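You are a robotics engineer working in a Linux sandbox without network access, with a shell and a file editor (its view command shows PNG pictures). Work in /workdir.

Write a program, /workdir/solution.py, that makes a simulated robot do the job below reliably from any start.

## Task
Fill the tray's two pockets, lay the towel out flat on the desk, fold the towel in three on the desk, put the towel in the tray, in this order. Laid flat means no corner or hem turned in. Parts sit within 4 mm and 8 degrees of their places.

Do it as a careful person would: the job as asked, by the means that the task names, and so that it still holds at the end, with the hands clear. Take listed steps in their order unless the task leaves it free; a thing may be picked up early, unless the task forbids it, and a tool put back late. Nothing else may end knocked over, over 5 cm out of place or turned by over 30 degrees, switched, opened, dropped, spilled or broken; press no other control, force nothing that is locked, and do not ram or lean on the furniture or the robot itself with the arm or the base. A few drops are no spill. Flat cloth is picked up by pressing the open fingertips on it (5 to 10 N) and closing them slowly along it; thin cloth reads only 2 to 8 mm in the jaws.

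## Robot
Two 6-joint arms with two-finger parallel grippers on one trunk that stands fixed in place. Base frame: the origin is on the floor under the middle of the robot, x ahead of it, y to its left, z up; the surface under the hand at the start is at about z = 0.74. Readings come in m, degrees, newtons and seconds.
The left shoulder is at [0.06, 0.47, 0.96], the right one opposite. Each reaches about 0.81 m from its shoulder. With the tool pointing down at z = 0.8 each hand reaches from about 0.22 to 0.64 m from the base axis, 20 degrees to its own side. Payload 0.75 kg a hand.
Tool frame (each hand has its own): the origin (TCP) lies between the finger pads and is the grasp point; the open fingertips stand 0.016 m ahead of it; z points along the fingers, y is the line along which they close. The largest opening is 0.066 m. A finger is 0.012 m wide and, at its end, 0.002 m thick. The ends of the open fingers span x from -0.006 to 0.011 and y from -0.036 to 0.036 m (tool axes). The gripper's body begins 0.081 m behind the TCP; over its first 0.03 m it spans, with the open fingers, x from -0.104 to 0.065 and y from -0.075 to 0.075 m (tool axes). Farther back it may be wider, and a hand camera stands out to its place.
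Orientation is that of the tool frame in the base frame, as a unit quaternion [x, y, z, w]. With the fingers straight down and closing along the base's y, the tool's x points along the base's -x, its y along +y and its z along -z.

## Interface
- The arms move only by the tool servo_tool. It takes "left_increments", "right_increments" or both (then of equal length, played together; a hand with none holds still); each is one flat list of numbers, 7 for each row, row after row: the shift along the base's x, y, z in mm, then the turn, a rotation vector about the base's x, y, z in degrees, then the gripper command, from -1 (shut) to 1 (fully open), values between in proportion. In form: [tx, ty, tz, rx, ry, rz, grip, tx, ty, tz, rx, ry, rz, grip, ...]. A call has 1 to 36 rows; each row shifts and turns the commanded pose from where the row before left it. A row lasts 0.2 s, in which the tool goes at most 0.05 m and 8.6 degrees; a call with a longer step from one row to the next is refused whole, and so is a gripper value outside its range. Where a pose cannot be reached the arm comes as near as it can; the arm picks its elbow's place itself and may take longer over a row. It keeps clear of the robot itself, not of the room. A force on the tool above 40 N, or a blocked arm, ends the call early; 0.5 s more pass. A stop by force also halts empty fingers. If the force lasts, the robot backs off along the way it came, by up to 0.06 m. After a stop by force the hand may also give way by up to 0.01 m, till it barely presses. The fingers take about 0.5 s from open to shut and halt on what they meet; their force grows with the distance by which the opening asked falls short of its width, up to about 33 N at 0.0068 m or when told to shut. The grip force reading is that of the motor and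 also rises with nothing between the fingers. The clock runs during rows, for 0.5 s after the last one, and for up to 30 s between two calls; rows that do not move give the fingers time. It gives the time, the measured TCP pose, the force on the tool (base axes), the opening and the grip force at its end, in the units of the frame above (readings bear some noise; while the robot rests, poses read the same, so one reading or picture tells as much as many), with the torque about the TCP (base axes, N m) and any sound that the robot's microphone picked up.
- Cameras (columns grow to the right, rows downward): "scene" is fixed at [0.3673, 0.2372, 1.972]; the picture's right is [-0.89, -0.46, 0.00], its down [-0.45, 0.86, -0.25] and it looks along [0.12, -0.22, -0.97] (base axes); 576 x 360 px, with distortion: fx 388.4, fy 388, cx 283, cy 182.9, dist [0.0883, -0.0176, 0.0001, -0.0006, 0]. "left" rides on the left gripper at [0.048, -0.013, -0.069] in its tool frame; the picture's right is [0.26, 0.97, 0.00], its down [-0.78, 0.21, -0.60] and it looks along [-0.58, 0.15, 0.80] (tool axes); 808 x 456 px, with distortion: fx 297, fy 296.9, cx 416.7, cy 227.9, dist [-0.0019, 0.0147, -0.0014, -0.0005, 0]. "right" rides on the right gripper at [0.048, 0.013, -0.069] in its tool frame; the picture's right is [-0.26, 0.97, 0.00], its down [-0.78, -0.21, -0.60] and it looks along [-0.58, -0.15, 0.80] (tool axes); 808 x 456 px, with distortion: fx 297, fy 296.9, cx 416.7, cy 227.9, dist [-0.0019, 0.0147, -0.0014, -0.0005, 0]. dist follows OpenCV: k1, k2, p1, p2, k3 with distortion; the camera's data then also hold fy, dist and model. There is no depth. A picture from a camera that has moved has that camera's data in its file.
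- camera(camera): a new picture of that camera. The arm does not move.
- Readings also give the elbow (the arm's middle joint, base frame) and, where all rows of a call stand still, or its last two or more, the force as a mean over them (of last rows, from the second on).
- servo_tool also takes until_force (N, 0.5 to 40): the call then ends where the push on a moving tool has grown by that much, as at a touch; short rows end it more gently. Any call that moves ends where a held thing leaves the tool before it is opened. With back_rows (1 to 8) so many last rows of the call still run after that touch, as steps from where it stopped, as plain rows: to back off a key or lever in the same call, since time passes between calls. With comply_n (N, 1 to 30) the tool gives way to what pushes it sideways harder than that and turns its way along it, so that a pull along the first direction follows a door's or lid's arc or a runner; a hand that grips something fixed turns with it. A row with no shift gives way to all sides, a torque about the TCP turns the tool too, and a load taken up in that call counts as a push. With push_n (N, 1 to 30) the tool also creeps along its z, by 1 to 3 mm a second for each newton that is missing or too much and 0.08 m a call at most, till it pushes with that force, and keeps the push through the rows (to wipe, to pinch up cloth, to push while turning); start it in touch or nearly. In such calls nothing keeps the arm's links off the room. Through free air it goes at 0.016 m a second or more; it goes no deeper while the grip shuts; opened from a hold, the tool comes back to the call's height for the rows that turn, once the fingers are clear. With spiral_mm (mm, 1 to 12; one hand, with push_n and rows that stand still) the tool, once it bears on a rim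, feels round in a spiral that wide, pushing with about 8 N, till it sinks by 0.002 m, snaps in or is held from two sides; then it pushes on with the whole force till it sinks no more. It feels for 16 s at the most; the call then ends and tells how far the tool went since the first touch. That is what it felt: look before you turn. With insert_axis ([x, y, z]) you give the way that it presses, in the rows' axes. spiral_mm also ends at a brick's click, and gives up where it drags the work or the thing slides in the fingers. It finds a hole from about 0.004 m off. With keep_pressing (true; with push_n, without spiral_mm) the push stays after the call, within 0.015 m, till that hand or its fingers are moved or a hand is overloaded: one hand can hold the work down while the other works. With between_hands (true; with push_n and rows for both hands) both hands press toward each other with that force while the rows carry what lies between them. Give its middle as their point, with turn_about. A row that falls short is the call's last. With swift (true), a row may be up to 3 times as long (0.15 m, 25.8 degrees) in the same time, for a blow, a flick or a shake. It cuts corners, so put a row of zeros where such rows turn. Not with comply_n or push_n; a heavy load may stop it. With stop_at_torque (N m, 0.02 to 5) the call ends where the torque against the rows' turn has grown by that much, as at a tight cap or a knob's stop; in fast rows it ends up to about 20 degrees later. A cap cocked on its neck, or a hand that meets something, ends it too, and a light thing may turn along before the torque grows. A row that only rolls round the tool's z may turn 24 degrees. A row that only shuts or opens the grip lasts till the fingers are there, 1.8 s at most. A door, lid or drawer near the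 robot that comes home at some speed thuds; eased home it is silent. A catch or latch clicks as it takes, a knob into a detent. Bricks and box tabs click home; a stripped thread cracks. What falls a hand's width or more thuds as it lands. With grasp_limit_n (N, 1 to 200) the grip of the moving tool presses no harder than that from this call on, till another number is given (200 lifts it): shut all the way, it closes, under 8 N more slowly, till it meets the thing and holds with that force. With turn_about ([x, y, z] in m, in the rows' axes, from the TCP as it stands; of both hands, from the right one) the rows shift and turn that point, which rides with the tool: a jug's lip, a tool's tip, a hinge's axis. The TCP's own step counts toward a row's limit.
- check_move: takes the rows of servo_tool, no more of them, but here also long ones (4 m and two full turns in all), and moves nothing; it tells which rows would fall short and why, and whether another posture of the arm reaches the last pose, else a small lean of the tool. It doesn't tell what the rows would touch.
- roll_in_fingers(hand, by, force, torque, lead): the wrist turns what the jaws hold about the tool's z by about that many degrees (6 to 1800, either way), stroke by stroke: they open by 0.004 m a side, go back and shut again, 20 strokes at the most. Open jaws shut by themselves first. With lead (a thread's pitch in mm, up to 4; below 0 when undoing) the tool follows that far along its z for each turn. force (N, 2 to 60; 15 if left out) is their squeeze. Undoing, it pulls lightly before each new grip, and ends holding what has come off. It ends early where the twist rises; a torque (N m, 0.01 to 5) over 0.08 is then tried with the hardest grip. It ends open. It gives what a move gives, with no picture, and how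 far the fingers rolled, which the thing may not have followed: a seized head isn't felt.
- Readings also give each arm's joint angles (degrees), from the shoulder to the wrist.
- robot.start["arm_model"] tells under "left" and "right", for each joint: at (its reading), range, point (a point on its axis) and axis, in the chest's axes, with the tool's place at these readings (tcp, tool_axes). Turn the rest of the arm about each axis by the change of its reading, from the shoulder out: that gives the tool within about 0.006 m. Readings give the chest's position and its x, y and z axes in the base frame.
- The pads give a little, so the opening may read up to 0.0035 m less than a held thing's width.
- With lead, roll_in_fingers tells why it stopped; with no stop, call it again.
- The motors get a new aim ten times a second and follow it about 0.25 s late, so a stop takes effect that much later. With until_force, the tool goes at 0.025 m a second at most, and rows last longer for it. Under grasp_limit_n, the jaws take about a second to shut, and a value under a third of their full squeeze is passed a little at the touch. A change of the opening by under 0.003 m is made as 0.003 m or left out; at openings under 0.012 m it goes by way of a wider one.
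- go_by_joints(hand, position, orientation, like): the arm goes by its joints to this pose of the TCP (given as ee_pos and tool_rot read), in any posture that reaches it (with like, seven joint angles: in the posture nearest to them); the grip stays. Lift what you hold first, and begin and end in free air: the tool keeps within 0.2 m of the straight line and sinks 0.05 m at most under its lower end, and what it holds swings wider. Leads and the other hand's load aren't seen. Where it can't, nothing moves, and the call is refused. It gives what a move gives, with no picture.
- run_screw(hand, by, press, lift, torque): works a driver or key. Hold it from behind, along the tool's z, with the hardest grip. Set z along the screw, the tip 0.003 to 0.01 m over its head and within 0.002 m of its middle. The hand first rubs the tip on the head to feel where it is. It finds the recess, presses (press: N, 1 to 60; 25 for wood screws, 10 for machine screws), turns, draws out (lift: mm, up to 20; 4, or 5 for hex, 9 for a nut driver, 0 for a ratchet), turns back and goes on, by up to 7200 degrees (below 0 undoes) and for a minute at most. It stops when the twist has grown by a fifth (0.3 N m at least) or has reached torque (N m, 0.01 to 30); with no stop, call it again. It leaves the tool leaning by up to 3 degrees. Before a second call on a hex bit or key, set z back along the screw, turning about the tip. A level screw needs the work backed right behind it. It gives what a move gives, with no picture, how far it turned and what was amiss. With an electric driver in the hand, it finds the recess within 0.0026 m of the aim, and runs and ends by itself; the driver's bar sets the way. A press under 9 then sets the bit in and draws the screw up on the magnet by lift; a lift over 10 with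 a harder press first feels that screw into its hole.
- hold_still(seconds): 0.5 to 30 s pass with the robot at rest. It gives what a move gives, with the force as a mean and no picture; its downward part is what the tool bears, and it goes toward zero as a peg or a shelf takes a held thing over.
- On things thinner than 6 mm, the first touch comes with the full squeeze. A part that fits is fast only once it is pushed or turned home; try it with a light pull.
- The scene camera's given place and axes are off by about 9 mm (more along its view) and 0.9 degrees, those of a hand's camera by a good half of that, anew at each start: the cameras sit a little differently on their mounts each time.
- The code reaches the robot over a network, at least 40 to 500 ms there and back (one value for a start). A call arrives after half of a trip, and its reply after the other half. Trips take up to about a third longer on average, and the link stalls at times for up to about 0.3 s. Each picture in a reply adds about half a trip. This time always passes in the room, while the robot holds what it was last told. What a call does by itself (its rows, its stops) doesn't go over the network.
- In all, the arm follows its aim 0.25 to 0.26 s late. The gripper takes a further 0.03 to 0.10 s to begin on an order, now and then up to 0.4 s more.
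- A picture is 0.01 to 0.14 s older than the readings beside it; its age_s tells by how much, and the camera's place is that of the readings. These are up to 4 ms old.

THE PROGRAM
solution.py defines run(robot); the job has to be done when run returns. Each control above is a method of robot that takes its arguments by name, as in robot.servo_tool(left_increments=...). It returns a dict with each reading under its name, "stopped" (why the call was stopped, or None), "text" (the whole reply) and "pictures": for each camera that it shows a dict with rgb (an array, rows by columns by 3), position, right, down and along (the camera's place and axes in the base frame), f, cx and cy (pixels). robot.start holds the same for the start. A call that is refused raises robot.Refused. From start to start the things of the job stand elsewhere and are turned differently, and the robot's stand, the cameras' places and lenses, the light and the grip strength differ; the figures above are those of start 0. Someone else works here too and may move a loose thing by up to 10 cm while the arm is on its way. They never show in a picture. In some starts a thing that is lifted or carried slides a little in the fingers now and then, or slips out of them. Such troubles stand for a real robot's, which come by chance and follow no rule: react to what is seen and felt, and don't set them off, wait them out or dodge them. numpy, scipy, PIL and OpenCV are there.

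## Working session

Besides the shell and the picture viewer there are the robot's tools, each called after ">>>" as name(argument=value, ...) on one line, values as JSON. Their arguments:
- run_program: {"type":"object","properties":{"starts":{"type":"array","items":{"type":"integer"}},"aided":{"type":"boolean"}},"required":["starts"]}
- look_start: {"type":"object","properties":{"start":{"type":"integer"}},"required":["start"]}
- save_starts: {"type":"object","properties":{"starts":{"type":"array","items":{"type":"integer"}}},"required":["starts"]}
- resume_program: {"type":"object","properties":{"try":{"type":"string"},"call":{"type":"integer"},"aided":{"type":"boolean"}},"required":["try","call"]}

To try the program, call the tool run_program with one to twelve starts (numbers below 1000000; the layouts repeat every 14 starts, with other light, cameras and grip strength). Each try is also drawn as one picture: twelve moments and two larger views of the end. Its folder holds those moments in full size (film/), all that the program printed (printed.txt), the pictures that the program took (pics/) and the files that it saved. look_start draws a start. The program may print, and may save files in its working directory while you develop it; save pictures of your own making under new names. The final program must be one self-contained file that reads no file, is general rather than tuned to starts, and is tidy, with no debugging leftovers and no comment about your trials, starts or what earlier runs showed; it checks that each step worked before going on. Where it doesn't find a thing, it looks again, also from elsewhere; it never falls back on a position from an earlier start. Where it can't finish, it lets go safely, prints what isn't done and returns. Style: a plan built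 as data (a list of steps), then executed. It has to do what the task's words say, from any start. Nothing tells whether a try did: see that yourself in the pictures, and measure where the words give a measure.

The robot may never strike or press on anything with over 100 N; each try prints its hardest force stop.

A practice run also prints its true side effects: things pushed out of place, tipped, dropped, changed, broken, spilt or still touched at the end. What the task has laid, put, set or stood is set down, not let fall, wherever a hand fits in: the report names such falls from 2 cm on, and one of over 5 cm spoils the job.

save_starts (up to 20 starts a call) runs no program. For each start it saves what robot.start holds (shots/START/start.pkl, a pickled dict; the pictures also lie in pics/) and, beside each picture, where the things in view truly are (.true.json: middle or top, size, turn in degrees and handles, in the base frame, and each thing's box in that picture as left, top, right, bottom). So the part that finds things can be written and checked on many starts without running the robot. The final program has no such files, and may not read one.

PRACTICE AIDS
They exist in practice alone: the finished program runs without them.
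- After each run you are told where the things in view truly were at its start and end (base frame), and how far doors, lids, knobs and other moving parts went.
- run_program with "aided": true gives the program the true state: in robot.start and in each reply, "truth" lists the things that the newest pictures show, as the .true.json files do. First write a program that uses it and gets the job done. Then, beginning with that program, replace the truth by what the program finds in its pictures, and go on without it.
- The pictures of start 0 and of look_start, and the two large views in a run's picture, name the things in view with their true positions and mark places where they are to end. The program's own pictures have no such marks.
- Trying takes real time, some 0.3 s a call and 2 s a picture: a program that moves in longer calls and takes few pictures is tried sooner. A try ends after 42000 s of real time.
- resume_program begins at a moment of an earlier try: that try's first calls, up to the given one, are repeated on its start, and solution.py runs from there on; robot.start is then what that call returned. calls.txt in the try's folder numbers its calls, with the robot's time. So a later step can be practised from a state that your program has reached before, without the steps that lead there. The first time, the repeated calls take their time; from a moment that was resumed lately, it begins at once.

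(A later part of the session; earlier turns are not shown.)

```bash
cd /workdir && cat dev/src/d_rig.py dev/src/z_plan.py
```

```text
# ---------------------------------------------------------------- moving

OPEN = 0.066
ROW_SHIFT, ROW_TURN, CALL_ROWS = 0.0495, 8.5, 36
JOINT_PLAY = vec(0.2, 0.45, 0.32, 0.06, 0.02, 0.17)
HAND_CORNERS = np.array([(x, y, -0.081) for x in (-0.104, 0.065) for y in (-0.04, 0.04)]
                        + [(0, -0.075, -0.081), (0, 0.075, -0.081), (0.068, 0, -0.06)])
PARKED = {hand: vec(0.26, 0.48 * SIDE[hand], 1.08, 0, -12, 0) for hand in HANDS}
TRAVEL_Z = 0.9
STRAIGHT_ELBOW = 12.0


class Halt(Trouble):
    """The robot ended a move early."""


def leaning(point, yaw, lean=0.0, roll=0.0):
    """The pose whose fingers lean toward the side that the hand's camera looks to, and roll along the jaws."""
    return vec(*point, yaw, *(lean * toward(yaw) + roll * toward(yaw + 90)))


def outward(hand, point, lean=0.0):
    """The pose of a hand that points away from its shoulder."""
    return leaning(point, bearing_of(hand, point), lean)


def moved(pose, x=0.0, y=0.0, z=0.0):
    return pose + vec(x, y, z, 0, 0, 0)


def is_clear(hand, pose, jaw):
    """Whether the hand keeps off the desk and off the robot's own platform and shoulder."""
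    axes = axes_of(pose)
    body = pose[:3] + HAND_CORNERS @ axes.T
    fingers = [np.linspace((tip, side * (jaw / 2 + 0.003), 0.016), (root, side * (jaw / 2 + 0.04), -0.075), 12)
               for tip, root in ((-0.006, -0.02), (0.011, 0.03)) for side in (-1, 1)]
    points = np.r_[body, pose[:3] + np.concatenate(fingers) @ axes.T]
    on_platform = (points[:, 0] < PLATFORM_END + 0.018) & (points[:, 2] < PLATFORM_Z + 0.008)
    on_shoulder = (norm(points[:, :2] - SHOULDER[hand][:2]) < 0.105) & (points[:, 2] < 0.94)
    return body[:, 2].min() > DESK_Z + 0.008 and not np.any(on_platform | on_shoulder)


def limited(v, length):
    return v * min(1.0, length / max(norm(v), 1e-9))


@dataclass
class Leg:
    """A straight piece of a hand's way, which takes at least so many rows; None keeps what was."""
    pose: np.ndarray = None
    jaw: float = None
    rows: int = 1


class Arm:
    """Turns true poses into rows. Friction keeps each joint a fixed play behind its aim, so the rows lead by that."""

    def __init__(self, hand, model, reading):
        self.hand, self.model, self.jaw = hand, model, OPEN
        self.read(reading)
        self.resume()

    def read(self, reading):
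        self.joints = inverse(self.hand, vec(*reading[self.hand + '_ee_pos']),
                              quaternion_axes(reading[self.hand + '_tool_rot']))
        self.width, self.force = reading[self.hand + '_gripper_width'], vec(*reading[self.hand + '_ft_force'])
        self.is_locked = reading[self.hand + '_joint angles'][3] < STRAIGHT_ELBOW

    @property
    def tool(self):
        return self.model.tool(self.hand, self.joints)

    @property
    def measured(self):
        return pose_of(self.hand, *self.tool)

    def reaches(self, pose, jaw=OPEN):
        q = self.model.joints(self.hand, pose)
        return (self.model.wrist_span(self.hand, pose) < WORKING_SPAN and q[1] < 69 and 15 < q[4] < 120
                and np.all(np.abs(q) < 170) and is_clear(self.hand, pose, jaw))

    def reaching(self, pose):
        """A pose with as much more lean away from the shoulder as the arm needs to get there with ease."""
        bearing = bearing_of(self.hand, pose)
        for lean in range(88):
            leant = vec(*pose[:3], bearing + wrap(pose[3] - bearing), *(pose[4:] + lean * toward(bearing)))
            if self.model.wrist_span(self.hand, leant) < EASY_SPAN:
                break
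        return leant

    def anchor(self):
        """Counts further rows from where the joints are, so that the next move makes up what the last one missed."""
        self.aim = self.joints
        self.command = forward(self.hand, self.joints + JOINT_PLAY * self.slack)

    def resume(self):
        """Goes on from where the hand has come to rest."""
        self.pose, self.slack = self.measured, np.zeros(6)
        self.jaw = min(self.width, OPEN) if self.jaw else 0.0
        self.anchor()

    def row(self, pose, jaw):
        joints = self.model.joints(self.hand, pose)
        self.slack = np.clip(self.slack + (joints - self.aim) / 0.06, -1, 1)
        self.aim, self.pose, self.jaw = joints, pose, jaw
        point, axes = forward(self.hand, joints + JOINT_PLAY * self.slack)
        shift = limited(point - self.command[0], ROW_SHIFT)
        rotation = limited(rotvec(axes @ self.command[1].T), ROW_TURN)
        self.command = (self.command[0] + shift, turn(*rotation) @ self.command[1])
        return [float(value) for value in (*(1000 * shift), *rotation, np.clip(2 * jaw / OPEN - 1, -1, 1))]


class Rig:
    """The robot in true coordinates, with what has been seen of the loose things."""

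    def __init__(self, robot):
        self.robot, self.model = robot, Model(robot.start)
        self.arms = {hand: Arm(hand, self.model, robot.start) for hand in HANDS}
        self.parts, self.searches = {}, Counter()
        self.towel, self.skews, self.let_go_at, self.hang = None, dict.fromkeys(HANDS, 0), None, TOWEL_LENGTH
        self.time = robot.start['time']

    def look(self, name):
        picture = self.robot.camera(camera=name)['pictures'][name]
        if name in HANDS:
            return self.model.view(name, picture, self.arms[name].joints, self.arms[name].width)
        return self.model.view(name, picture)

    def go(self, ways, step=0.045, touching=False):
        """Moves hands along their ways, leg by leg together; touching tells that they end pressed on something."""
        ways = {hand: [leg if isinstance(leg, Leg) else Leg(leg) for leg in (way if isinstance(way, list) else [way])]
                for hand, way in ways.items()}
        paths = {hand: [vec(*self.arms[hand].pose, self.arms[hand].jaw)] for hand in ways}
        for legs in zip(*ways.values()):
            goals = [vec(*(path[-1][:6] if leg.pose is None else leg.pose), path[-1][6] if leg.jaw is None else leg.jaw)
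                     for leg, path in zip(legs, paths.values())]
            count = max(max(leg.rows, norm((goal - path[-1])[:3]) / step, norm((goal - path[-1])[3:6]) / 7.5)
                        for leg, goal, path in zip(legs, goals, paths.values()))
            for goal, path in zip(goals, paths.values()):
                path.extend(np.linspace(path[-1], goal, int(np.ceil(count - 1e-6)) + 1)[1:])
        for first in range(1, len(next(iter(paths.values()))), CALL_ROWS):
            self.play({hand: path[first:first + CALL_ROWS] for hand, path in paths.items()}, touching)

    def play(self, paths, touching):
        rows = {hand + '_increments': sum((self.arms[hand].row(point[:6], point[6]) for point in path), [])
                for hand, path in paths.items()}
        try:
            reading = self.robot.servo_tool(**rows)
        except self.robot.Refused as refusal:
            reading = dict(self.robot.hold_still(seconds=0.5), stopped=str(refusal))
        self.time = reading['time']
        for hand, arm in self.arms.items():
            arm.read(reading)
            if hand in paths and (reading['stopped'] or norm(arm.tool[0] - arm.pose[:3]) > 0.035):
                arm.resume()
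            elif hand in paths and not touching:
                arm.anchor()
        locked = [hand for hand in paths if self.arms[hand].is_locked]
        for hand in locked:
            self.unlock(hand)
        if reading['stopped'] or locked:
            raise Halt(reading['stopped'] or 'an arm was overstretched')

    def unlock(self, hand):
        """Bends an elbow that has swung through its straight place, from where no row brings it back."""
        arm = self.arms[hand]
        x, y, z = arm.tool[0] - vec(*(0.08 * toward(bearing_of(hand, arm.pose))), 0)
        joints = self.model.joints(hand, arm.reaching(outward(hand, (x, y, max(z, TRAVEL_Z)))))
        point, axes = forward(hand, joints)
        try:
            arm.read(self.robot.go_by_joints(hand=hand, position=point.tolist(), like=np.insert(joints, 2, 0).tolist(),
                                             orientation=Rotation.from_matrix(axes).as_quat().tolist()))
        except self.robot.Refused as refusal:
            raise Halt(str(refusal)) from None
        arm.resume()

    def bear(self, ways, step=0.045):
        """A move onto something, which may as well end early at the robot's force limit."""
        try:
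            self.go(ways, step, touching=True)
        except Halt as halt:
            if 'force' not in str(halt):
                raise

    def settle(self, hand, pose, within=0.0008):
        """Repeats a small move until the hand has got there."""
        for _ in range(4):
            miss = self.arms[hand].measured - pose
            if norm(miss[:3]) < within and norm(miss[3:]) < 900 * within:
                break
            self.go({hand: Leg(pose, rows=2)})

    def travel(self, goals, jaw=None):
        """Takes empty hands to poses by a way that is well above everything on the desk."""
        ways = {}
        for hand, goal in goals.items():
            start = self.arms[hand].pose
            height = TRAVEL_Z * (norm(goal[:2] - start[:2]) > 0.03 or abs(goal[3] - start[3]) > 30)
            if norm(goal - start) > 1e-6 or jaw not in (None, self.arms[hand].jaw):
                ways[hand] = [moved(start, z=max(height - start[2], 0)), Leg(moved(goal, z=max(height - goal[2], 0)), jaw), goal]
        if ways:
            self.go(ways)

    def park(self, hands=HANDS):
        self.travel({hand: PARKED[hand] for hand in hands}, OPEN)


# ---------------------------------------------------------------- the survey

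def covered(rig, view, *placings):
    """The pixels of a view in which loose things may hide edges of desk and tray."""
    mask = cv2.dilate((towel_evidence(view) > 0.5).astype(np.uint8), np.ones((9, 9), np.uint8))
    for part, placing in (*rig.parts.items(), *placings):
        corners = view.camera.project(placing.corners(part)).clip(-2000, 3000).astype(np.int32)
        cv2.fillConvexPoly(mask, cv2.convexHull(corners), 1)
        cv2.polylines(mask, [cv2.convexHull(corners)], True, 1, 13)
    return mask


def locate_tray(rig):
    """Finds the tray afresh, if need be with the right hand's camera; returns the scene camera's view."""
    rig.park()
    scene = rig.look('scene')
    tray = rough_tray(scene)
    for y in (-0.3, -0.4, -0.15):
        if tray is None:
            rig.travel({'right': leaning((0.42, y, 1.13), -90, -8)}, OPEN)
            tray = rough_tray(rig.look('right'))
    if tray is None:
        raise Trouble('the tray is not to be seen')
    rig.model.assume('tray', tray)
    return scene


def calibrate(rig, views):
    """Fits one hand's views in turn; if too few agree, the first has misled, and another one begins."""
    model = rig.model
    for view in views[:3]:
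        model.fit_fingers(view)
    state, cov = model.state.copy(), model.cov.copy()
    for first in range(len(views)):
        if sum(model.fit_room(view, covered(rig, view)) for view in views[first:] + views[:first]) >= 4:
            return
        model.state, model.cov = state.copy(), cov.copy()
    raise Trouble('the edges of desk and tray do not fit the hands\' pictures')


def survey(rig):
    """Finds desk and tray, and calibrates both arms and all cameras on their edges."""
    model = rig.model
    scene = locate_tray(rig)
    model.assume('desk', rough_desk(scene, model.over_tray(ROOM.xy, 0.02)))
    model.fit_room(scene, covered(rig, scene))
    x, y, _ = model.tray
    stations = [(leaning((0.30, 0.30, 1.05), -10, -15), leaning((0.36, -0.12, 1.0), 85, 12)),
                (PARKED['left'], leaning((x - 0.15, y, 1.02), 0, -10)),
                (leaning((0.38, 0.42, 0.95), -100), leaning((x - 0.02, y + 0.05, 0.95), -90)),
                (leaning((0.45, 0.12, 0.97), -100, 10), leaning((x - 0.15, y + 0.03, 0.9), 0)),
                (leaning((0.33, 0.18, 0.95), 20), leaning((x - 0.13, y - 0.02, 0.88), 90))]
    views = {hand: [] for hand in HANDS}
    for poses in stations:
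        rig.go(dict(zip(HANDS, poses)))
        for hand in HANDS:
            views[hand].append(rig.look(hand))
    calibrate(rig, views['right'][1:] + views['right'][:1])
    calibrate(rig, views['left'])


# ---------------------------------------------------------------- the plan

@dataclass
class Step:
    """A piece of the job. Its action raises Trouble unless it worked; the plan then goes back by so many steps."""
    aim: str
    action: callable
    arguments: tuple = ()
    back: int = 0
    tries: int = 6


PATIENCE = 1800.0  # seconds after which a step that fails is not tried again
PLAN = [
    Step('find desk and tray', survey, tries=3),
    Step('bring the jar to the right hand', bring, (JAR,)),
    Step('set the jar into its pocket', insert, (JAR,), back=1),
    Step('bring the soap to the right hand', bring, (SOAP,)),
    Step('set the soap into its pocket', insert, (SOAP,), back=1),
    Step('take a corner of the towel', take_corner, tries=25),
    Step('take the opposite corner', take_tail, back=1, tries=8),
    Step('take a neighbouring corner', take_neighbour, back=2, tries=10),
    Step('spread the towel', spread, back=3),
    Step('lay the towel flat', flatten, back=4),
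    Step('fold the near third over', fold_near_third, back=1),
    Step('fold the far third over', fold_far_third, back=6),
    Step('see that the towel is folded in three', check_folds, back=7),
    Step('lay the towel into the tray', stow, back=1),
]


def free_hands(rig):
    """Sets down whatever the hands hold, opens them and lifts them clear."""
    shut = [hand for hand, arm in rig.arms.items() if arm.jaw == 0]
    hand = max(shut, key=lambda hand: rig.arms[hand].width, default=None)
    try:
        if hand and rig.arms[hand].width > 0.02:
            pose = rig.arms[hand].pose
            level = RIM_Z if rig.model.over_tray(pose, 0.02) else DESK_Z
            rig.go({hand: moved(pose, z=min(level + 0.04 - pose[2], 0))}, step=0.008, touching=True)
        elif hand and rig.arms[hand].width > 0.001:
            rig.go({OTHER[hand]: Leg(jaw=OPEN)})
            (lay_aside if rig.arms[hand].pose[2] > 1.0 else put_down)(rig, hand)
    except Halt:
        pass
    for hand, arm in rig.arms.items():
        try:
            rig.go({hand: [Leg(jaw=OPEN), moved(arm.pose, z=max(TRAVEL_Z - arm.pose[2], 0))]}, step=0.02)
        except Halt:
            pass


def run(robot):
    rig = Rig(robot)
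    number, failures = 0, [0] * len(PLAN)
    while number < len(PLAN):
        step = PLAN[number]
        try:
            step.action(rig, *step.arguments)
            number += 1
        except Trouble as trouble:
            print(f'Could not {step.aim}: {trouble}.')
            free_hands(rig)
            failures[number] += 1
            if failures[number] == step.tries or rig.time > PATIENCE:
                print('Not done:', '; '.join(step.aim for step in PLAN[number - step.back:]))
                return
            number -= step.back
    rig.park()
    print('Done.')
```

```bash
cd /workdir && cat dev/src/a_geometry.py && grep -n "def tips" -A14 dev/src_018/c_towel_sight.py && cat dev/dbg.py dev/x4.py
```

```text
"""Packs the gift tray: soap and jar into their pockets, then the towel, laid flat and folded in three.

Lengths are in metres and angles in degrees. A hand's pose is the six numbers
(x, y, z, yaw, lean_x, lean_y): the tool hangs straight down, is turned by yaw about the
vertical, and then leans so that its fingers point toward (lean_x, lean_y).
"""
from collections import Counter
from dataclasses import dataclass

import cv2
import numpy as np
from scipy import ndimage, optimize
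from scipy.spatial.transform import Rotation

HANDS = ('left', 'right')
SIDE = {'left': 1.0, 'right': -1.0}
OTHER = {'left': 'right', 'right': 'left'}
DESK_Z, DESK_HALF = 0.74, (0.2975, 0.495)
PLATFORM_END, PLATFORM_Z = 0.17, 0.83


class Trouble(Exception):
    """A step did not come out as it should."""


# ---------------------------------------------------------------- geometry

def vec(*values):
    return np.array(values, float)


def norm(v):
    return np.linalg.norm(v, axis=-1)


def unit(v):
    v = np.asarray(v, float)
    return v / np.maximum(norm(v), 1e-9)[..., None]


def heading(v):
    return np.degrees(np.arctan2(v[1], v[0]))


def toward(angle):
    return vec(np.cos(np.radians(angle)), np.sin(np.radians(angle)))


def across(v):
    return vec(-v[1], v[0])


def wrap(angle, period=360.0):
    return (angle + period / 2) % period - period / 2


def turn(x, y, z):
    """The matrix of a rotation vector."""
    return cv2.Rodrigues(np.radians(vec(x, y, z)))[0]


def rotvec(matrix):
    return np.degrees(cv2.Rodrigues(matrix)[0].ravel())


def quaternion_axes(q):
    return Rotation.from_quat(q).as_matrix()


STRAIGHT_DOWN = np.diag([-1.0, 1.0, -1.0])


def axes_of(pose):
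    return turn(pose[5], -pose[4], 0) @ turn(0, 0, pose[3]) @ STRAIGHT_DOWN


def pose_of(hand, point, axes):
    fingers = axes[:, 2]
    lean = unit(fingers[:2]) * np.degrees(np.arctan2(norm(fingers[:2]), -fingers[2]))
    yaw = heading((turn(-lean[1], lean[0], 0) @ axes @ STRAIGHT_DOWN)[:, 0])
    bearing = bearing_of(hand, point)
    return vec(*point, bearing + wrap(yaw - bearing), *lean)


# ---------------------------------------------------------------- arms

SHOULDER = {hand: vec(0.06, 0.47 * SIDE[hand], 0.96) for hand in HANDS}
UPPER_ARM = vec(0.0596, 0.0, 0.3)
FOREARM = 0.3
WRIST_TO_TCP = 0.1997
LONGEST_SPAN, WORKING_SPAN, EASY_SPAN = 0.603, 0.587, 0.578  # from shoulder to wrist


def bearing_of(hand, point):
    return heading(np.asarray(point)[:2] - SHOULDER[hand][:2])


def forward(hand, q):
    """The TCP and the tool's axes at six joint angles."""
    sense = -SIDE[hand]
    axes = turn(0, 0, sense * q[0]) @ turn(0, q[1], 0)
    point = SHOULDER[hand] + axes @ UPPER_ARM
    axes = axes @ turn(0, q[2], 0)
    point = point + FOREARM * axes[:, 2]
    axes = axes @ turn(0, 0, sense * q[3]) @ turn(0, q[4], 0) @ turn(0, 0, sense * q[5])
    return point + WRIST_TO_TCP * axes[:, 2], axes


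def inverse(hand, point, axes):
    """The joint angles for a tool pose; beyond reach, those of the nearly straight arm."""
    wrist = point - WRIST_TO_TCP * axes[:, 2] - SHOULDER[hand]
    upper, offset = norm(UPPER_ARM), np.arctan2(UPPER_ARM[0], UPPER_ARM[2])
    span = min(norm(wrist), LONGEST_SPAN)
    bend = np.arccos(max((span ** 2 - upper ** 2 - FOREARM ** 2) / (2 * upper * FOREARM), -1))
    rise = (np.arctan2(norm(wrist[:2]), wrist[2])
            - np.arctan2(FOREARM * np.sin(bend), upper + FOREARM * np.cos(bend)))
    rest = (turn(0, 0, heading(wrist)) @ turn(0, np.degrees(rise + bend), 0)).T @ axes
    sense = -SIDE[hand]
    return np.degrees(vec(sense * np.arctan2(wrist[1], wrist[0]), rise - offset, bend + offset,
                          sense * np.arctan2(rest[1, 2], rest[0, 2]),
                          np.arccos(np.clip(rest[2, 2], -1, 1)),
                          sense * np.arctan2(rest[2, 1], -rest[2, 0])))


# ---------------------------------------------------------------- cameras

@dataclass
class Camera:
    """A pinhole camera with OpenCV's distortion; the columns of axes are right, down and along."""
    place: np.ndarray
    axes: np.ndarray
    focal: np.ndarray
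    centre: np.ndarray
    dist: np.ndarray
    size: np.ndarray

    @staticmethod
    def of(picture):
        u, _, vt = np.linalg.svd(np.array([picture[k] for k in ('right', 'down', 'along')], float).T)
        return Camera(vec(*picture['position']), u @ vt, vec(picture['f'], picture.get('fy', picture['f'])),
                      vec(picture['cx'], picture['cy']), vec(*picture.get('dist', [0] * 5)),
                      vec(*picture['rgb'].shape[1::-1]))

    def at(self, place, axes):
        return Camera(place, axes, self.focal, self.centre, self.dist, self.size)

    def project(self, points):
        """Pixels of points; what lies behind the camera lands far outside the picture."""
        local = (points - self.place) @ self.axes
        depth = np.maximum(local[..., 2], 1e-4)
        x, y = local[..., 0] / depth, local[..., 1] / depth
        k1, k2, p1, p2, k3 = self.dist
        r2 = np.minimum(x * x + y * y, 1.2 * np.sum((self.size / self.focal / 2) ** 2))
        gain = 1 + r2 * (k1 + r2 * (k2 + r2 * k3))
        slant = 2 * np.clip(p1 * y + p2 * x, -0.1, 0.1)
        return np.stack([x * (gain + slant) + p2 * r2, y * (gain + slant) + p1 * r2], -1) * self.focal + self.centre

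    def shows(self, pixels, margin=2):
        return np.all((pixels >= margin) & (pixels <= self.size - 1 - margin), axis=-1)

    def ground(self, pixels, z):
        """Where the rays of pixels meet the level z."""
        matrix = np.array([[self.focal[0], 0, self.centre[0]], [0, self.focal[1], self.centre[1]], [0, 0, 1]])
        flat = cv2.undistortPoints(np.asarray(pixels, float).reshape(-1, 1, 2), matrix, self.dist)[:, 0]
        rays = np.c_[flat, np.ones(len(flat))] @ self.axes.T
        return self.place + rays * ((z - self.place[2]) / np.minimum(rays[:, 2], -1e-3))[:, None]


def sample(image, pixels, outside=0.0):
    """An image's values at a two-dimensional array of pixels."""
    where = np.clip(pixels, -1e4, 1e4).astype(np.float32)
    return cv2.remap(image, where[..., 0], where[..., 1], cv2.INTER_LINEAR,
                     borderMode=cv2.BORDER_CONSTANT, borderValue=outside)


class Grid:
    """A map of the desk seen from above: rows run along x and columns along y."""

    def __init__(self, low, high, cell):
        self.low, self.cell = vec(*low), cell
        self.xs, self.ys = (np.arange(a, b, cell) for a, b in zip(low, high))
        self.xy = np.stack(np.meshgrid(self.xs, self.ys, indexing='ij'), -1)

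    def points(self, z):
        return np.concatenate([self.xy, np.full(self.xy.shape[:2] + (1,), z)], -1)

    def index(self, xy):
        return (np.asarray(xy)[..., :2] - self.low) / self.cell

    def value(self, image, xy):
        where = np.moveaxis(np.atleast_2d(self.index(xy)), -1, 0)
        return ndimage.map_coordinates(image.astype(np.float32), where, order=1)
72:    def tips(self):
73-        """All corners that stand out from their surroundings."""
74-        reach = norm(self.rim - self.centre)
75-        peaks = np.flatnonzero(reach == ndimage.maximum_filter1d(reach, 41, mode='wrap'))
76-        return [self.corner(np.arange(len(reach)) == peak) for peak in peaks]
77-
78-    def box(self):
79-        """The four corners by end (NEAR or FAR) and hand."""
80-        ahead = toward(wrap(cv2.minAreaRect(self.rim.astype(np.float32))[2], 90))
81-        return {end: {hand: self.corner(self.rim @ (end * ahead + SIDE[hand] * across(ahead))) for hand in HANDS}
82-                for end in (NEAR, FAR)}
83-
84-    def measures(self):
85-        """The lengths of both sides and of both ends, and how far the rim strays from the box's four lines."""
86-        box = self.box()


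# ======================= development wrapper (not part of the final program)
import pickle, traceback, time as _time, copy as _copy, os as _os
np.set_printoptions(precision=3, suppress=True, linewidth=200)
_log = open('log.txt', 'w')
class D: limit = 750; calls = []; views = []; truth = []; t = 0.0; depth = 0; rig = None; reading = None; stack = []
def print(*a): _log.write('%6.1f #%d ' % (D.t, len(D.calls)) + ' ' * D.depth + ' '.join(str(x) for x in a) + '\n'); _log.flush()
class Recorder:
    def __init__(s, robot): s.robot = robot; s.start = robot.start; s.Refused = robot.Refused
    def call(s, name, kw):
        if D.t > D.limit: raise RuntimeError('time limit')
        try: r = getattr(s.robot, name)(**kw)
        except s.Refused as e: print('REFUSED', e); D.calls.append((name, kw, 'refused')); raise
        keep = {k: v for k, v in r.items() if k not in ('pictures', 'text')}
        keep['pictures'] = {n: {k: v for k, v in p.items() if k != 'rgb'} for n, p in r.get('pictures', {}).items()}
        D.calls.append((name, kw, keep)); D.t = r.get('time', D.t) or D.t
        if name == 'camera': D.truth = r.get('truth') or []
        else: D.reading = r
        if r.get('stopped'): print('STOPPED', r['stopped'])
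        elif 'short' in r.get('text', ''): t = r['text']; i = t.find('short'); print('SHORT', t[max(i - 60, 0):i + 120].replace('\n', ' | '))
        return r
    def servo_tool(s, **kw): return s.call('servo_tool', kw)
    def camera(s, **kw): return s.call('camera', kw)
    def hold_still(s, **kw): return s.call('hold_still', kw)
    def go_by_joints(s, **kw): print('UNLOCK'); return s.call('go_by_joints', kw)
def true(name): return next((t for t in D.truth if name in t['name']), None)
def brief(x):
    if isinstance(x, Part): return x.name
    if isinstance(x, View): return x.name
    if isinstance(x, (Rig, Outline)): return ''
    if isinstance(x, Placing): return 'P(%s tilt %.1f yaw %.1f sup %.2f)' % ((1000 * x.point).round(1), x.tilt, heading(x.axes[:, 0]), x.support)
    if isinstance(x, (tuple, list)): return '(' + ', '.join(brief(y) for y in x[:6]) + ')'
    if isinstance(x, dict): return '{' + ', '.join(brief(k) + ':' + brief(y) for k, y in x.items()) + '}'
    if isinstance(x, np.ndarray): return str(x) if x.size < 13 else 'arr'
    if isinstance(x, float): return '%.3f' % x
    return str(x).replace('\n', '')[:160]
def trace(name, after=None, enter=False):
    if name not in globals(): return
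    f = globals()[name]
    def g(*a, **k):
        if enter: print('>', name, *map(brief, a))
        D.depth += 1; D.stack.append(name); t0 = _time.process_time()
        try: r = f(*a, **k)
        finally: D.depth -= 1; D.stack.pop()
        if not enter or r is not None or after: print('<', name, *([] if enter else map(brief, a)), '=', brief(r), after(r, *a) if after else '', '' if enter else '[%.1fs]' % (_time.process_time() - t0))
        return r
    globals()[name] = g
    for st in PLAN:
        if st.action is f: st.action = g
def part_truth(r, rig, part, *a):
    t = true(part.name); T = true('gift tray')
    if t is None: return 'not in view'
    s = 'TRUE %s tilt %s yaw %s' % ((1000 * np.array(t['centre'])).round(), t['tilt'], t['yaw'])
    if T and t['centre'][1] < -0.2: s += ' pocket off %s' % (1000 * ((np.array(t['centre'][:2]) - T['centre'][:2]) @ turn(0, 0, T['yaw'] + 90)[:2, :2] - part.pocket)).round(1)
    return s
def tray_truth(r, rig, *a):
    T = true('gift tray'); return 'tray %s desk %s TRUE %s' % (rig.model.tray, rig.model.desk, T and (T['centre'], T['yaw']))
def towel_truth(*a):
    t = true('towel')
    return t and 'TOWEL open %s top %s %s' % (t['lies_open'], t['top_z'], np.array(t['own_corners']).round(3).tolist())
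_look = Rig.look
def look(rig, name):
    v = _look(rig, name); m = rig.model
    D.views.append(dict(call=len(D.calls), name=name, width=v.width, state=m.state.copy(), cov=m.cov.astype(np.float32), gain=dict(m.gain), mount=m.mount, stack=list(D.stack),
                        arms={h: (a.pose.copy(), a.joints.copy(), a.jaw, a.width) for h, a in rig.arms.items()}, parts={p.name: (q.point, q.axes) for p, q in rig.parts.items()}))
    return v
Rig.look = look
_settle = Rig.settle
def settle(rig, hand, pose, *a):
    n = len(D.calls); _settle(rig, hand, pose, *a); e = rig.arms[hand].measured - pose
    print('settle', len(D.calls) - n, (1000 * e[:3]).round(1), e[3:].round(1))
Rig.settle = settle
for n in ('bring', 'insert', 'find', 'pick', 'set_down', 'stand_up', 'free_hands'): trace(n, enter=True)
trace('survey', tray_truth, True); trace('sight', part_truth); trace('refit_tray', tray_truth)
trace('regard_grip', lambda r, rig, part, grip: 'room %s ' % brief(in_room(rig.arms['right'].tool, r[0])) + 'est off %s ' % (1000 * (rig.model.to_tray(in_room(rig.arms['right'].tool, r[0]).point) - part.pocket)).round(1) + part_truth(r, rig, part))
def outline_text(o):
    if not o.found: return 'none'
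    L, W, st = o.measures(); b = o.box()
    return 'area %.2f c %s L %s W %s stray %.0f guess %.0f flat %s corners %s' % (o.area / TOWEL_LENGTH / TOWEL_WIDTH, o.centre, (1000 * L).round(), (1000 * W).round(), 1000 * st, 1000 * o.guesswork, o.is_flat,
        ' '.join('(%.0f,%.0f a%.0f b%.0f)' % (*(1000 * c.point), c.angle, 1000 * c.bluntness) for e in b.values() for c in e.values()))
_oinit = Outline.__init__
def oinit(o, model, views, *a):
    _oinit(o, model, views, *a)
    if 'find' in D.stack: return
    print('outline', [v.name for v in views], outline_text(o)); print('   ', towel_truth())
    best = np.zeros(MAP.xy.shape[:2]); im = np.zeros(MAP.xy.shape[:2] + (3,), np.float32)
    for v in views:
        rgb, seen = from_above(v, MAP, o.z); w = seen / norm(MAP.points(o.z) - v.camera.place) ** 3 * (v.camera.place[2] - o.z)
        im[w > best] = rgb[w > best]; best = np.maximum(best, w)
    im = np.clip(im, 0, 255).astype(np.uint8)[..., ::-1].copy()
    for p in o.rim[::3]: i = np.round(MAP.index(p)).astype(int); im[i[0], i[1]] = (255, 255, 255)
    t = true('towel')
    for k, c in enumerate(t['own_corners'] if t else []):
        i = MAP.index(c); cv2.circle(im, (int(round(i[1])), int(round(i[0]))), 2, (0, 0, 255) if c[2] < 0.755 else (255, 0, 255), -1)
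    D.pic = ('o%03d_%s.png' % (len(D.calls), (D.stack or ['x'])[0]), im); cv2.imwrite(*D.pic)
Outline.__init__ = oinit
def after_shut(r, rig, pinches):
    name, im = D.pic
    for hand, p in pinches.items():
        a = axes_of(p.pose)
        for s in (-1, 1):
            e = [MAP.index(p.pose[:3] + a @ vec(x, s * p.opening / 2, 0.0155)) for x in (0, 0.01)]
            cv2.line(im, *[(int(round(i[1])), int(round(i[0]))) for i in e], (0, 255, 255), 1)
    cv2.imwrite(name, im)
    return ' '.join('%s w %.1f' % (h, 1000 * rig.arms[h].width) for h in pinches)
_shut = shut_on_cloth
def shut_on_cloth(rig, pinches):
    for h, p in pinches.items(): print('pressed', h, rig.arms[h].pose, 'deeper %.1f' % (1000 * (p.pose - rig.arms[h].pose)[2]), 'miss', (1000 * (rig.arms[h].measured - rig.arms[h].pose)[:3]).round(1), 'F', D.reading[h + '_ft_force'])
    r = _shut(rig, pinches); print('shut', r, after_shut(r, rig, pinches), 'span %.3f' % span_of(rig)); return r
def with_look(name, cams):
    f = globals()[name]
    def g(rig, *a, **k):
        r = f(rig, *a, **k)
        for c in cams: rig.look(c)
        print('after', name, brief(r), towel_truth(), {h: (x.measured[:3].round(3).tolist(), x.width) for h, x in rig.arms.items()})
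        return r
    globals()[name] = g
for n in ('take_corner', 'take_tail', 'take_neighbour', 'spread', 'flatten', 'fold_near_third', 'fold_far_third', 'check_folds', 'stow', 'fetch', 'take_body', 'lay_aside', 'lay_away', 'lay_toward'): trace(n, enter=True)
_run = run
def run(robot):
    try: _run(Recorder(robot))
    except Exception: print(traceback.format_exc())
    st = {k: v for k, v in robot.start.items() if k != 'pictures'}
    pickle.dump(dict(calls=D.calls, views=D.views, start=st), open('log.pkl', 'wb'))
_draw = draw
def draw(rig, lines, step=0.045, rest=0):
    _draw(rig, lines, step, rest)
    if D.stack[-1:] == ['take_neighbour'] and rest:
        rig.look('scene'); print('held at', {h: (a.measured[:3].round(3).tolist(), a.width) for h, a in rig.arms.items()}, towel_truth())
def sil_text(r, rig, hand):
    cv2.imwrite('s%03d_%s.png' % (len(D.calls), hand), 255 * r.astype(np.uint8)); t = true('towel'); p = rig.arms[hand].tool[0]
    return 'L %.3f w %.1f hand %s ' % (SHEET.xs[r.any(1)].max(initial=0), 1000 * rig.arms[hand].width, p) + (t and 'corners-hand %s' % (np.array(t['own_corners']) - p).round(3).tolist() or '')
trace('silhouette', sil_text)
trace('hanging_offsets'); trace('stretch', lambda r, rig: 'asked %.3f F %s %s w %.1f %.1f' % (rig.arms['left'].pose[1] - rig.arms['right'].pose[1], rig.arms['left'].force, rig.arms['right'].force, 1000 * rig.arms['left'].width, 1000 * rig.arms['right'].width))
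trace('lies_in_tray', lambda r, rig: 'rim %s %s TRUE %s' % (rig.model.to_tray(rig.towel.rim).min(0), rig.model.to_tray(rig.towel.rim).max(0), (np.array(true('towel')['corners'])[:, :2] - true('gift tray')['centre'][:2]).round(3).tolist()) if true('towel') and rig.towel.found else '')
```

```bash
cd /workdir; cat dev/mock2.py; cat dev/sub.py; cat dev/hl.py
```

```text
import sys,pickle,json,inspect,time; sys.path.insert(0,'/workdir/dev')
import mk,os; mk.build()
os.makedirs('/tmp/m',exist_ok=True); os.chdir('/tmp/m')
open('/tmp/m/S.py','w').write(open('/workdir/solution.py').read()); sys.path.insert(0,'/tmp/m')
import S
from S import *
from builtins import print
from scipy.spatial.transform import Rotation as Rot
np.set_printoptions(precision=3,suppress=True,linewidth=200)
def rect(x0,x1,y0=-0.138,y1=0.139): return [(x0,y0),(x1,y0),(x1,y1),(x0,y1)]
class Mock:
    class Refused(Exception): pass
    def __init__(s,n):
        s.start=pickle.load(open(f'/workdir/shots/{n}/start.pkl','rb')); s.r={k:v for k,v in s.start.items() if k!='pictures'}; s.r['stopped']=None; s.r['text']=''
        s.P={h:(vec(*s.r[h+'_ee_pos']),quaternion_axes(s.r[h+'_tool_rot'])) for h in HANDS}; s.q={h:inverse(h,*s.P[h]) for h in HANDS}
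        s.mount=Model(s.start).mount; s.n=0; s.shape=None; s.after=[]
    def where(s): return '/'.join(f.function for f in inspect.stack()[::-1] if f.filename.endswith('S.py') and f.function not in('go','play','g','call','camera','servo_tool'))
    def servo_tool(s,**kw):
        s.n+=1
        for h in HANDS:
            if h+'_increments' not in kw: continue
            rows=np.array(kw[h+'_increments']).reshape(-1,7); p,R=s.P[h]; msg={}
            for r in rows:
                assert norm(r[:3])<=50 and norm(r[3:6])<=8.6 and abs(r[6])<=1,r
                p=p+r[:3]/1000; R=turn(*r[3:6])@R; q=inverse(h,p,R); pose=pose_of(h,p,R); w=(r[6]+1)*0.033
                if rig.model.wrist_span(h,pose)>0.592: msg['reach']=pose
                if q[4]>122 or q[4]<19 or abs(q[3])>170 or abs(q[5])>170 or q[1]>71: msg['limit']=q.round()
                if np.abs(q-s.q[h]).max()>30: msg['jump']=q.round()
                if not is_clear(h,pose,w): msg['clear']=pose
                s.q[h]=q
            if msg: print(' call',s.n,s.where(),h,msg)
            s.P[h]=(p,R); s.r[h+'_ee_pos']=list(p); s.r[h+'_tool_rot']=Rot.from_matrix(R).as_quat(); s.r[h+'_gripper_width']=max(w,0.004)
        if s.after and ('release' in s.where() or 'drop' in s.where()): s.shape=s.after.pop(0)
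        s.r['time']+=len(rows)*.2+.7; return dict(s.r)
    def hold_still(s,seconds): return dict(s.r)
    def camera(s,camera):
        p=dict(s.start['pictures'][camera])
        if camera in HANDS:
            pt,R=s.P[camera]; A=R@s.mount[camera][1]; p.update(position=pt+R@s.mount[camera][0],right=A[:,0],down=A[:,1],along=A[:,2])
        c=Camera.of(p); H,W=p['rgb'].shape[:2]; v,u=np.mgrid[:H,:W]; g=c.ground(np.c_[u.ravel(),v.ravel()],0.743).reshape(H,W,3)
        shape=s.pulled if s.where().endswith('fold_near_third/look/look') else s.shape
        m=np.zeros((1000,1400),np.uint8); cv2.fillPoly(m,[np.round((np.array(shape)+(0,0.7))*1000).astype(np.int32)[:,::-1]],1)
        t=cv2.remap(m,((g[...,1]+0.7)*1000).astype(np.float32),(g[...,0]*1000).astype(np.float32),cv2.INTER_NEAREST)
        p['rgb']=np.where(t[...,None]>0,(60,150,140),(200,155,85)).astype(np.uint8); return dict(pictures={camera:p})
S.refit_tray=lambda *a: True
HANG=[0.47]
S.silhouette=lambda rig,hand: (SHEET.xy[...,0]<(HANG[0] if hand=='left' else 0.25))&(np.abs(SHEET.xy[...,1]-0.01)<0.075)
for n in map(int,sys.argv[1:]):
    m=Mock(n); rig=Rig(Recorder(m)); rig.model.gain=dict.fromkeys(('left','right','scene'),np.float32(1)); T={t['name']:t for t in json.load(open(f'/workdir/shots/{n}/pics/000_scene.true.json'))['things']}
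    d=T['desk']['top']; rig.model.assume('desk',(d[0],d[1],*DESK_HALF)); rig.model.assume('tray',(*T['gift tray']['centre'][:2],0))
    c=vec(*T['towel']['centre'][:2]); A=vec(*T['towel']['own_corners'][2][:2]); a=heading(A-c)
    m.shape=[A]+[c+0.1*toward(a+k) for k in range(50,311,20)]; rig.towel=Outline(rig.model,[rig.look('scene')]); m.pulled=rect(0.3,0.57)
    def do(f,shape=None,after=(),*a):
        if shape is not None: m.shape=shape
        m.after=list(after); t=m.r['time']; t0=time.time()
        try: f(rig,*a); print(f.__name__,'ok %.0f s, cpu %.1f'%(m.r['time']-t,time.time()-t0))
        except Trouble as e: print(f.__name__,'TROUBLE',e)
    tail=[(0.37,0.0),(0.47,0.04),(0.6,0.3),(0.5,0.35),(0.38,0.1)]
    do(take_corner,None,[tail])
    do(take_tail,tail)
    do(take_neighbour,[(0.57,0.24),(0.34,0.08),(0.42,-0.03),(0.34,-0.13),(0.58,-0.23)])
    do(spread)
    do(flatten,[(0.34,-0.14),(0.7,-0.1),(0.7,0.11),(0.34,0.137)],[rect(0.28,0.695)])
    do(fold_near_third,None,[rect(0.278,0.57)])
    do(fold_far_third,None,[rect(0.278,0.428)])
    do(check_folds)
    t=T['gift tray']['centre']; do(stow,None,[rect(t[0]-0.1,t[0]+0.177,t[1]-0.075,t[1]+0.075)])
    HANG[0]=0.3; do(take_corner,None,[tail]); do(free_hands,None,[tail])
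    for k in range(3): do(take_corner,None,[tail]); do(free_hands,None,[tail])
    HANG[0]=0.47
    do(flatten,[(0.34,-0.11),(0.37,-0.14),(0.7,-0.1),(0.7,0.11),(0.34,0.137)],[rect(0.34,0.75),rect(0.28,0.695)])
def sub(path, pairs):
    path='/workdir/dev/src/'+path if '/' not in path else path
    s=open(path).read()
    for a,b in pairs:
        if isinstance(a,tuple):
            assert s.count(a[0])==1,(path,a,s.count(a[0]))
            i=s.index(a[0]); j=s.index(a[1],i+1) if a[1] else len(s)
            s=s[:i]+b+s[j:]
        else:
            assert s.count(a)==1,(path,a,s.count(a))
            s=s.replace(a,b)
    open(path,'w').write(s)
import sys,re,glob,numpy as np
for d in sorted(glob.glob('runs/%s_start*'%sys.argv[1])):
    print('==',d)
    for l in open(d+'/log.txt'):
        m=re.search(r'#(\d+) .*silhouette.*left.* L ([\d.]+) w ([\d.-]+) hand (\[.*?\]) (?:corners-hand (.*\]\]))?',l)
        if m:
            c=np.array(eval(m[5])) if m[5] else None
            if c is None: print('  ',m[1],m[2],m[3],'no truth'); continue
            k=np.argmin(c[:,2]); j=np.argmin(np.linalg.norm(c,axis=1))
            print('  #%s L %s w %s lowest %s %s  nearest %s %.3f  depths %s'%(m[1],m[2],m[3],'CDAB'[k],c[k],'CDAB'[j],np.linalg.norm(c[j]),-c[:,2]))
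        elif re.search('Could not (take a n|take the o|lay|spread)|> flatten',l): print('      ',l.strip()[:80])
```

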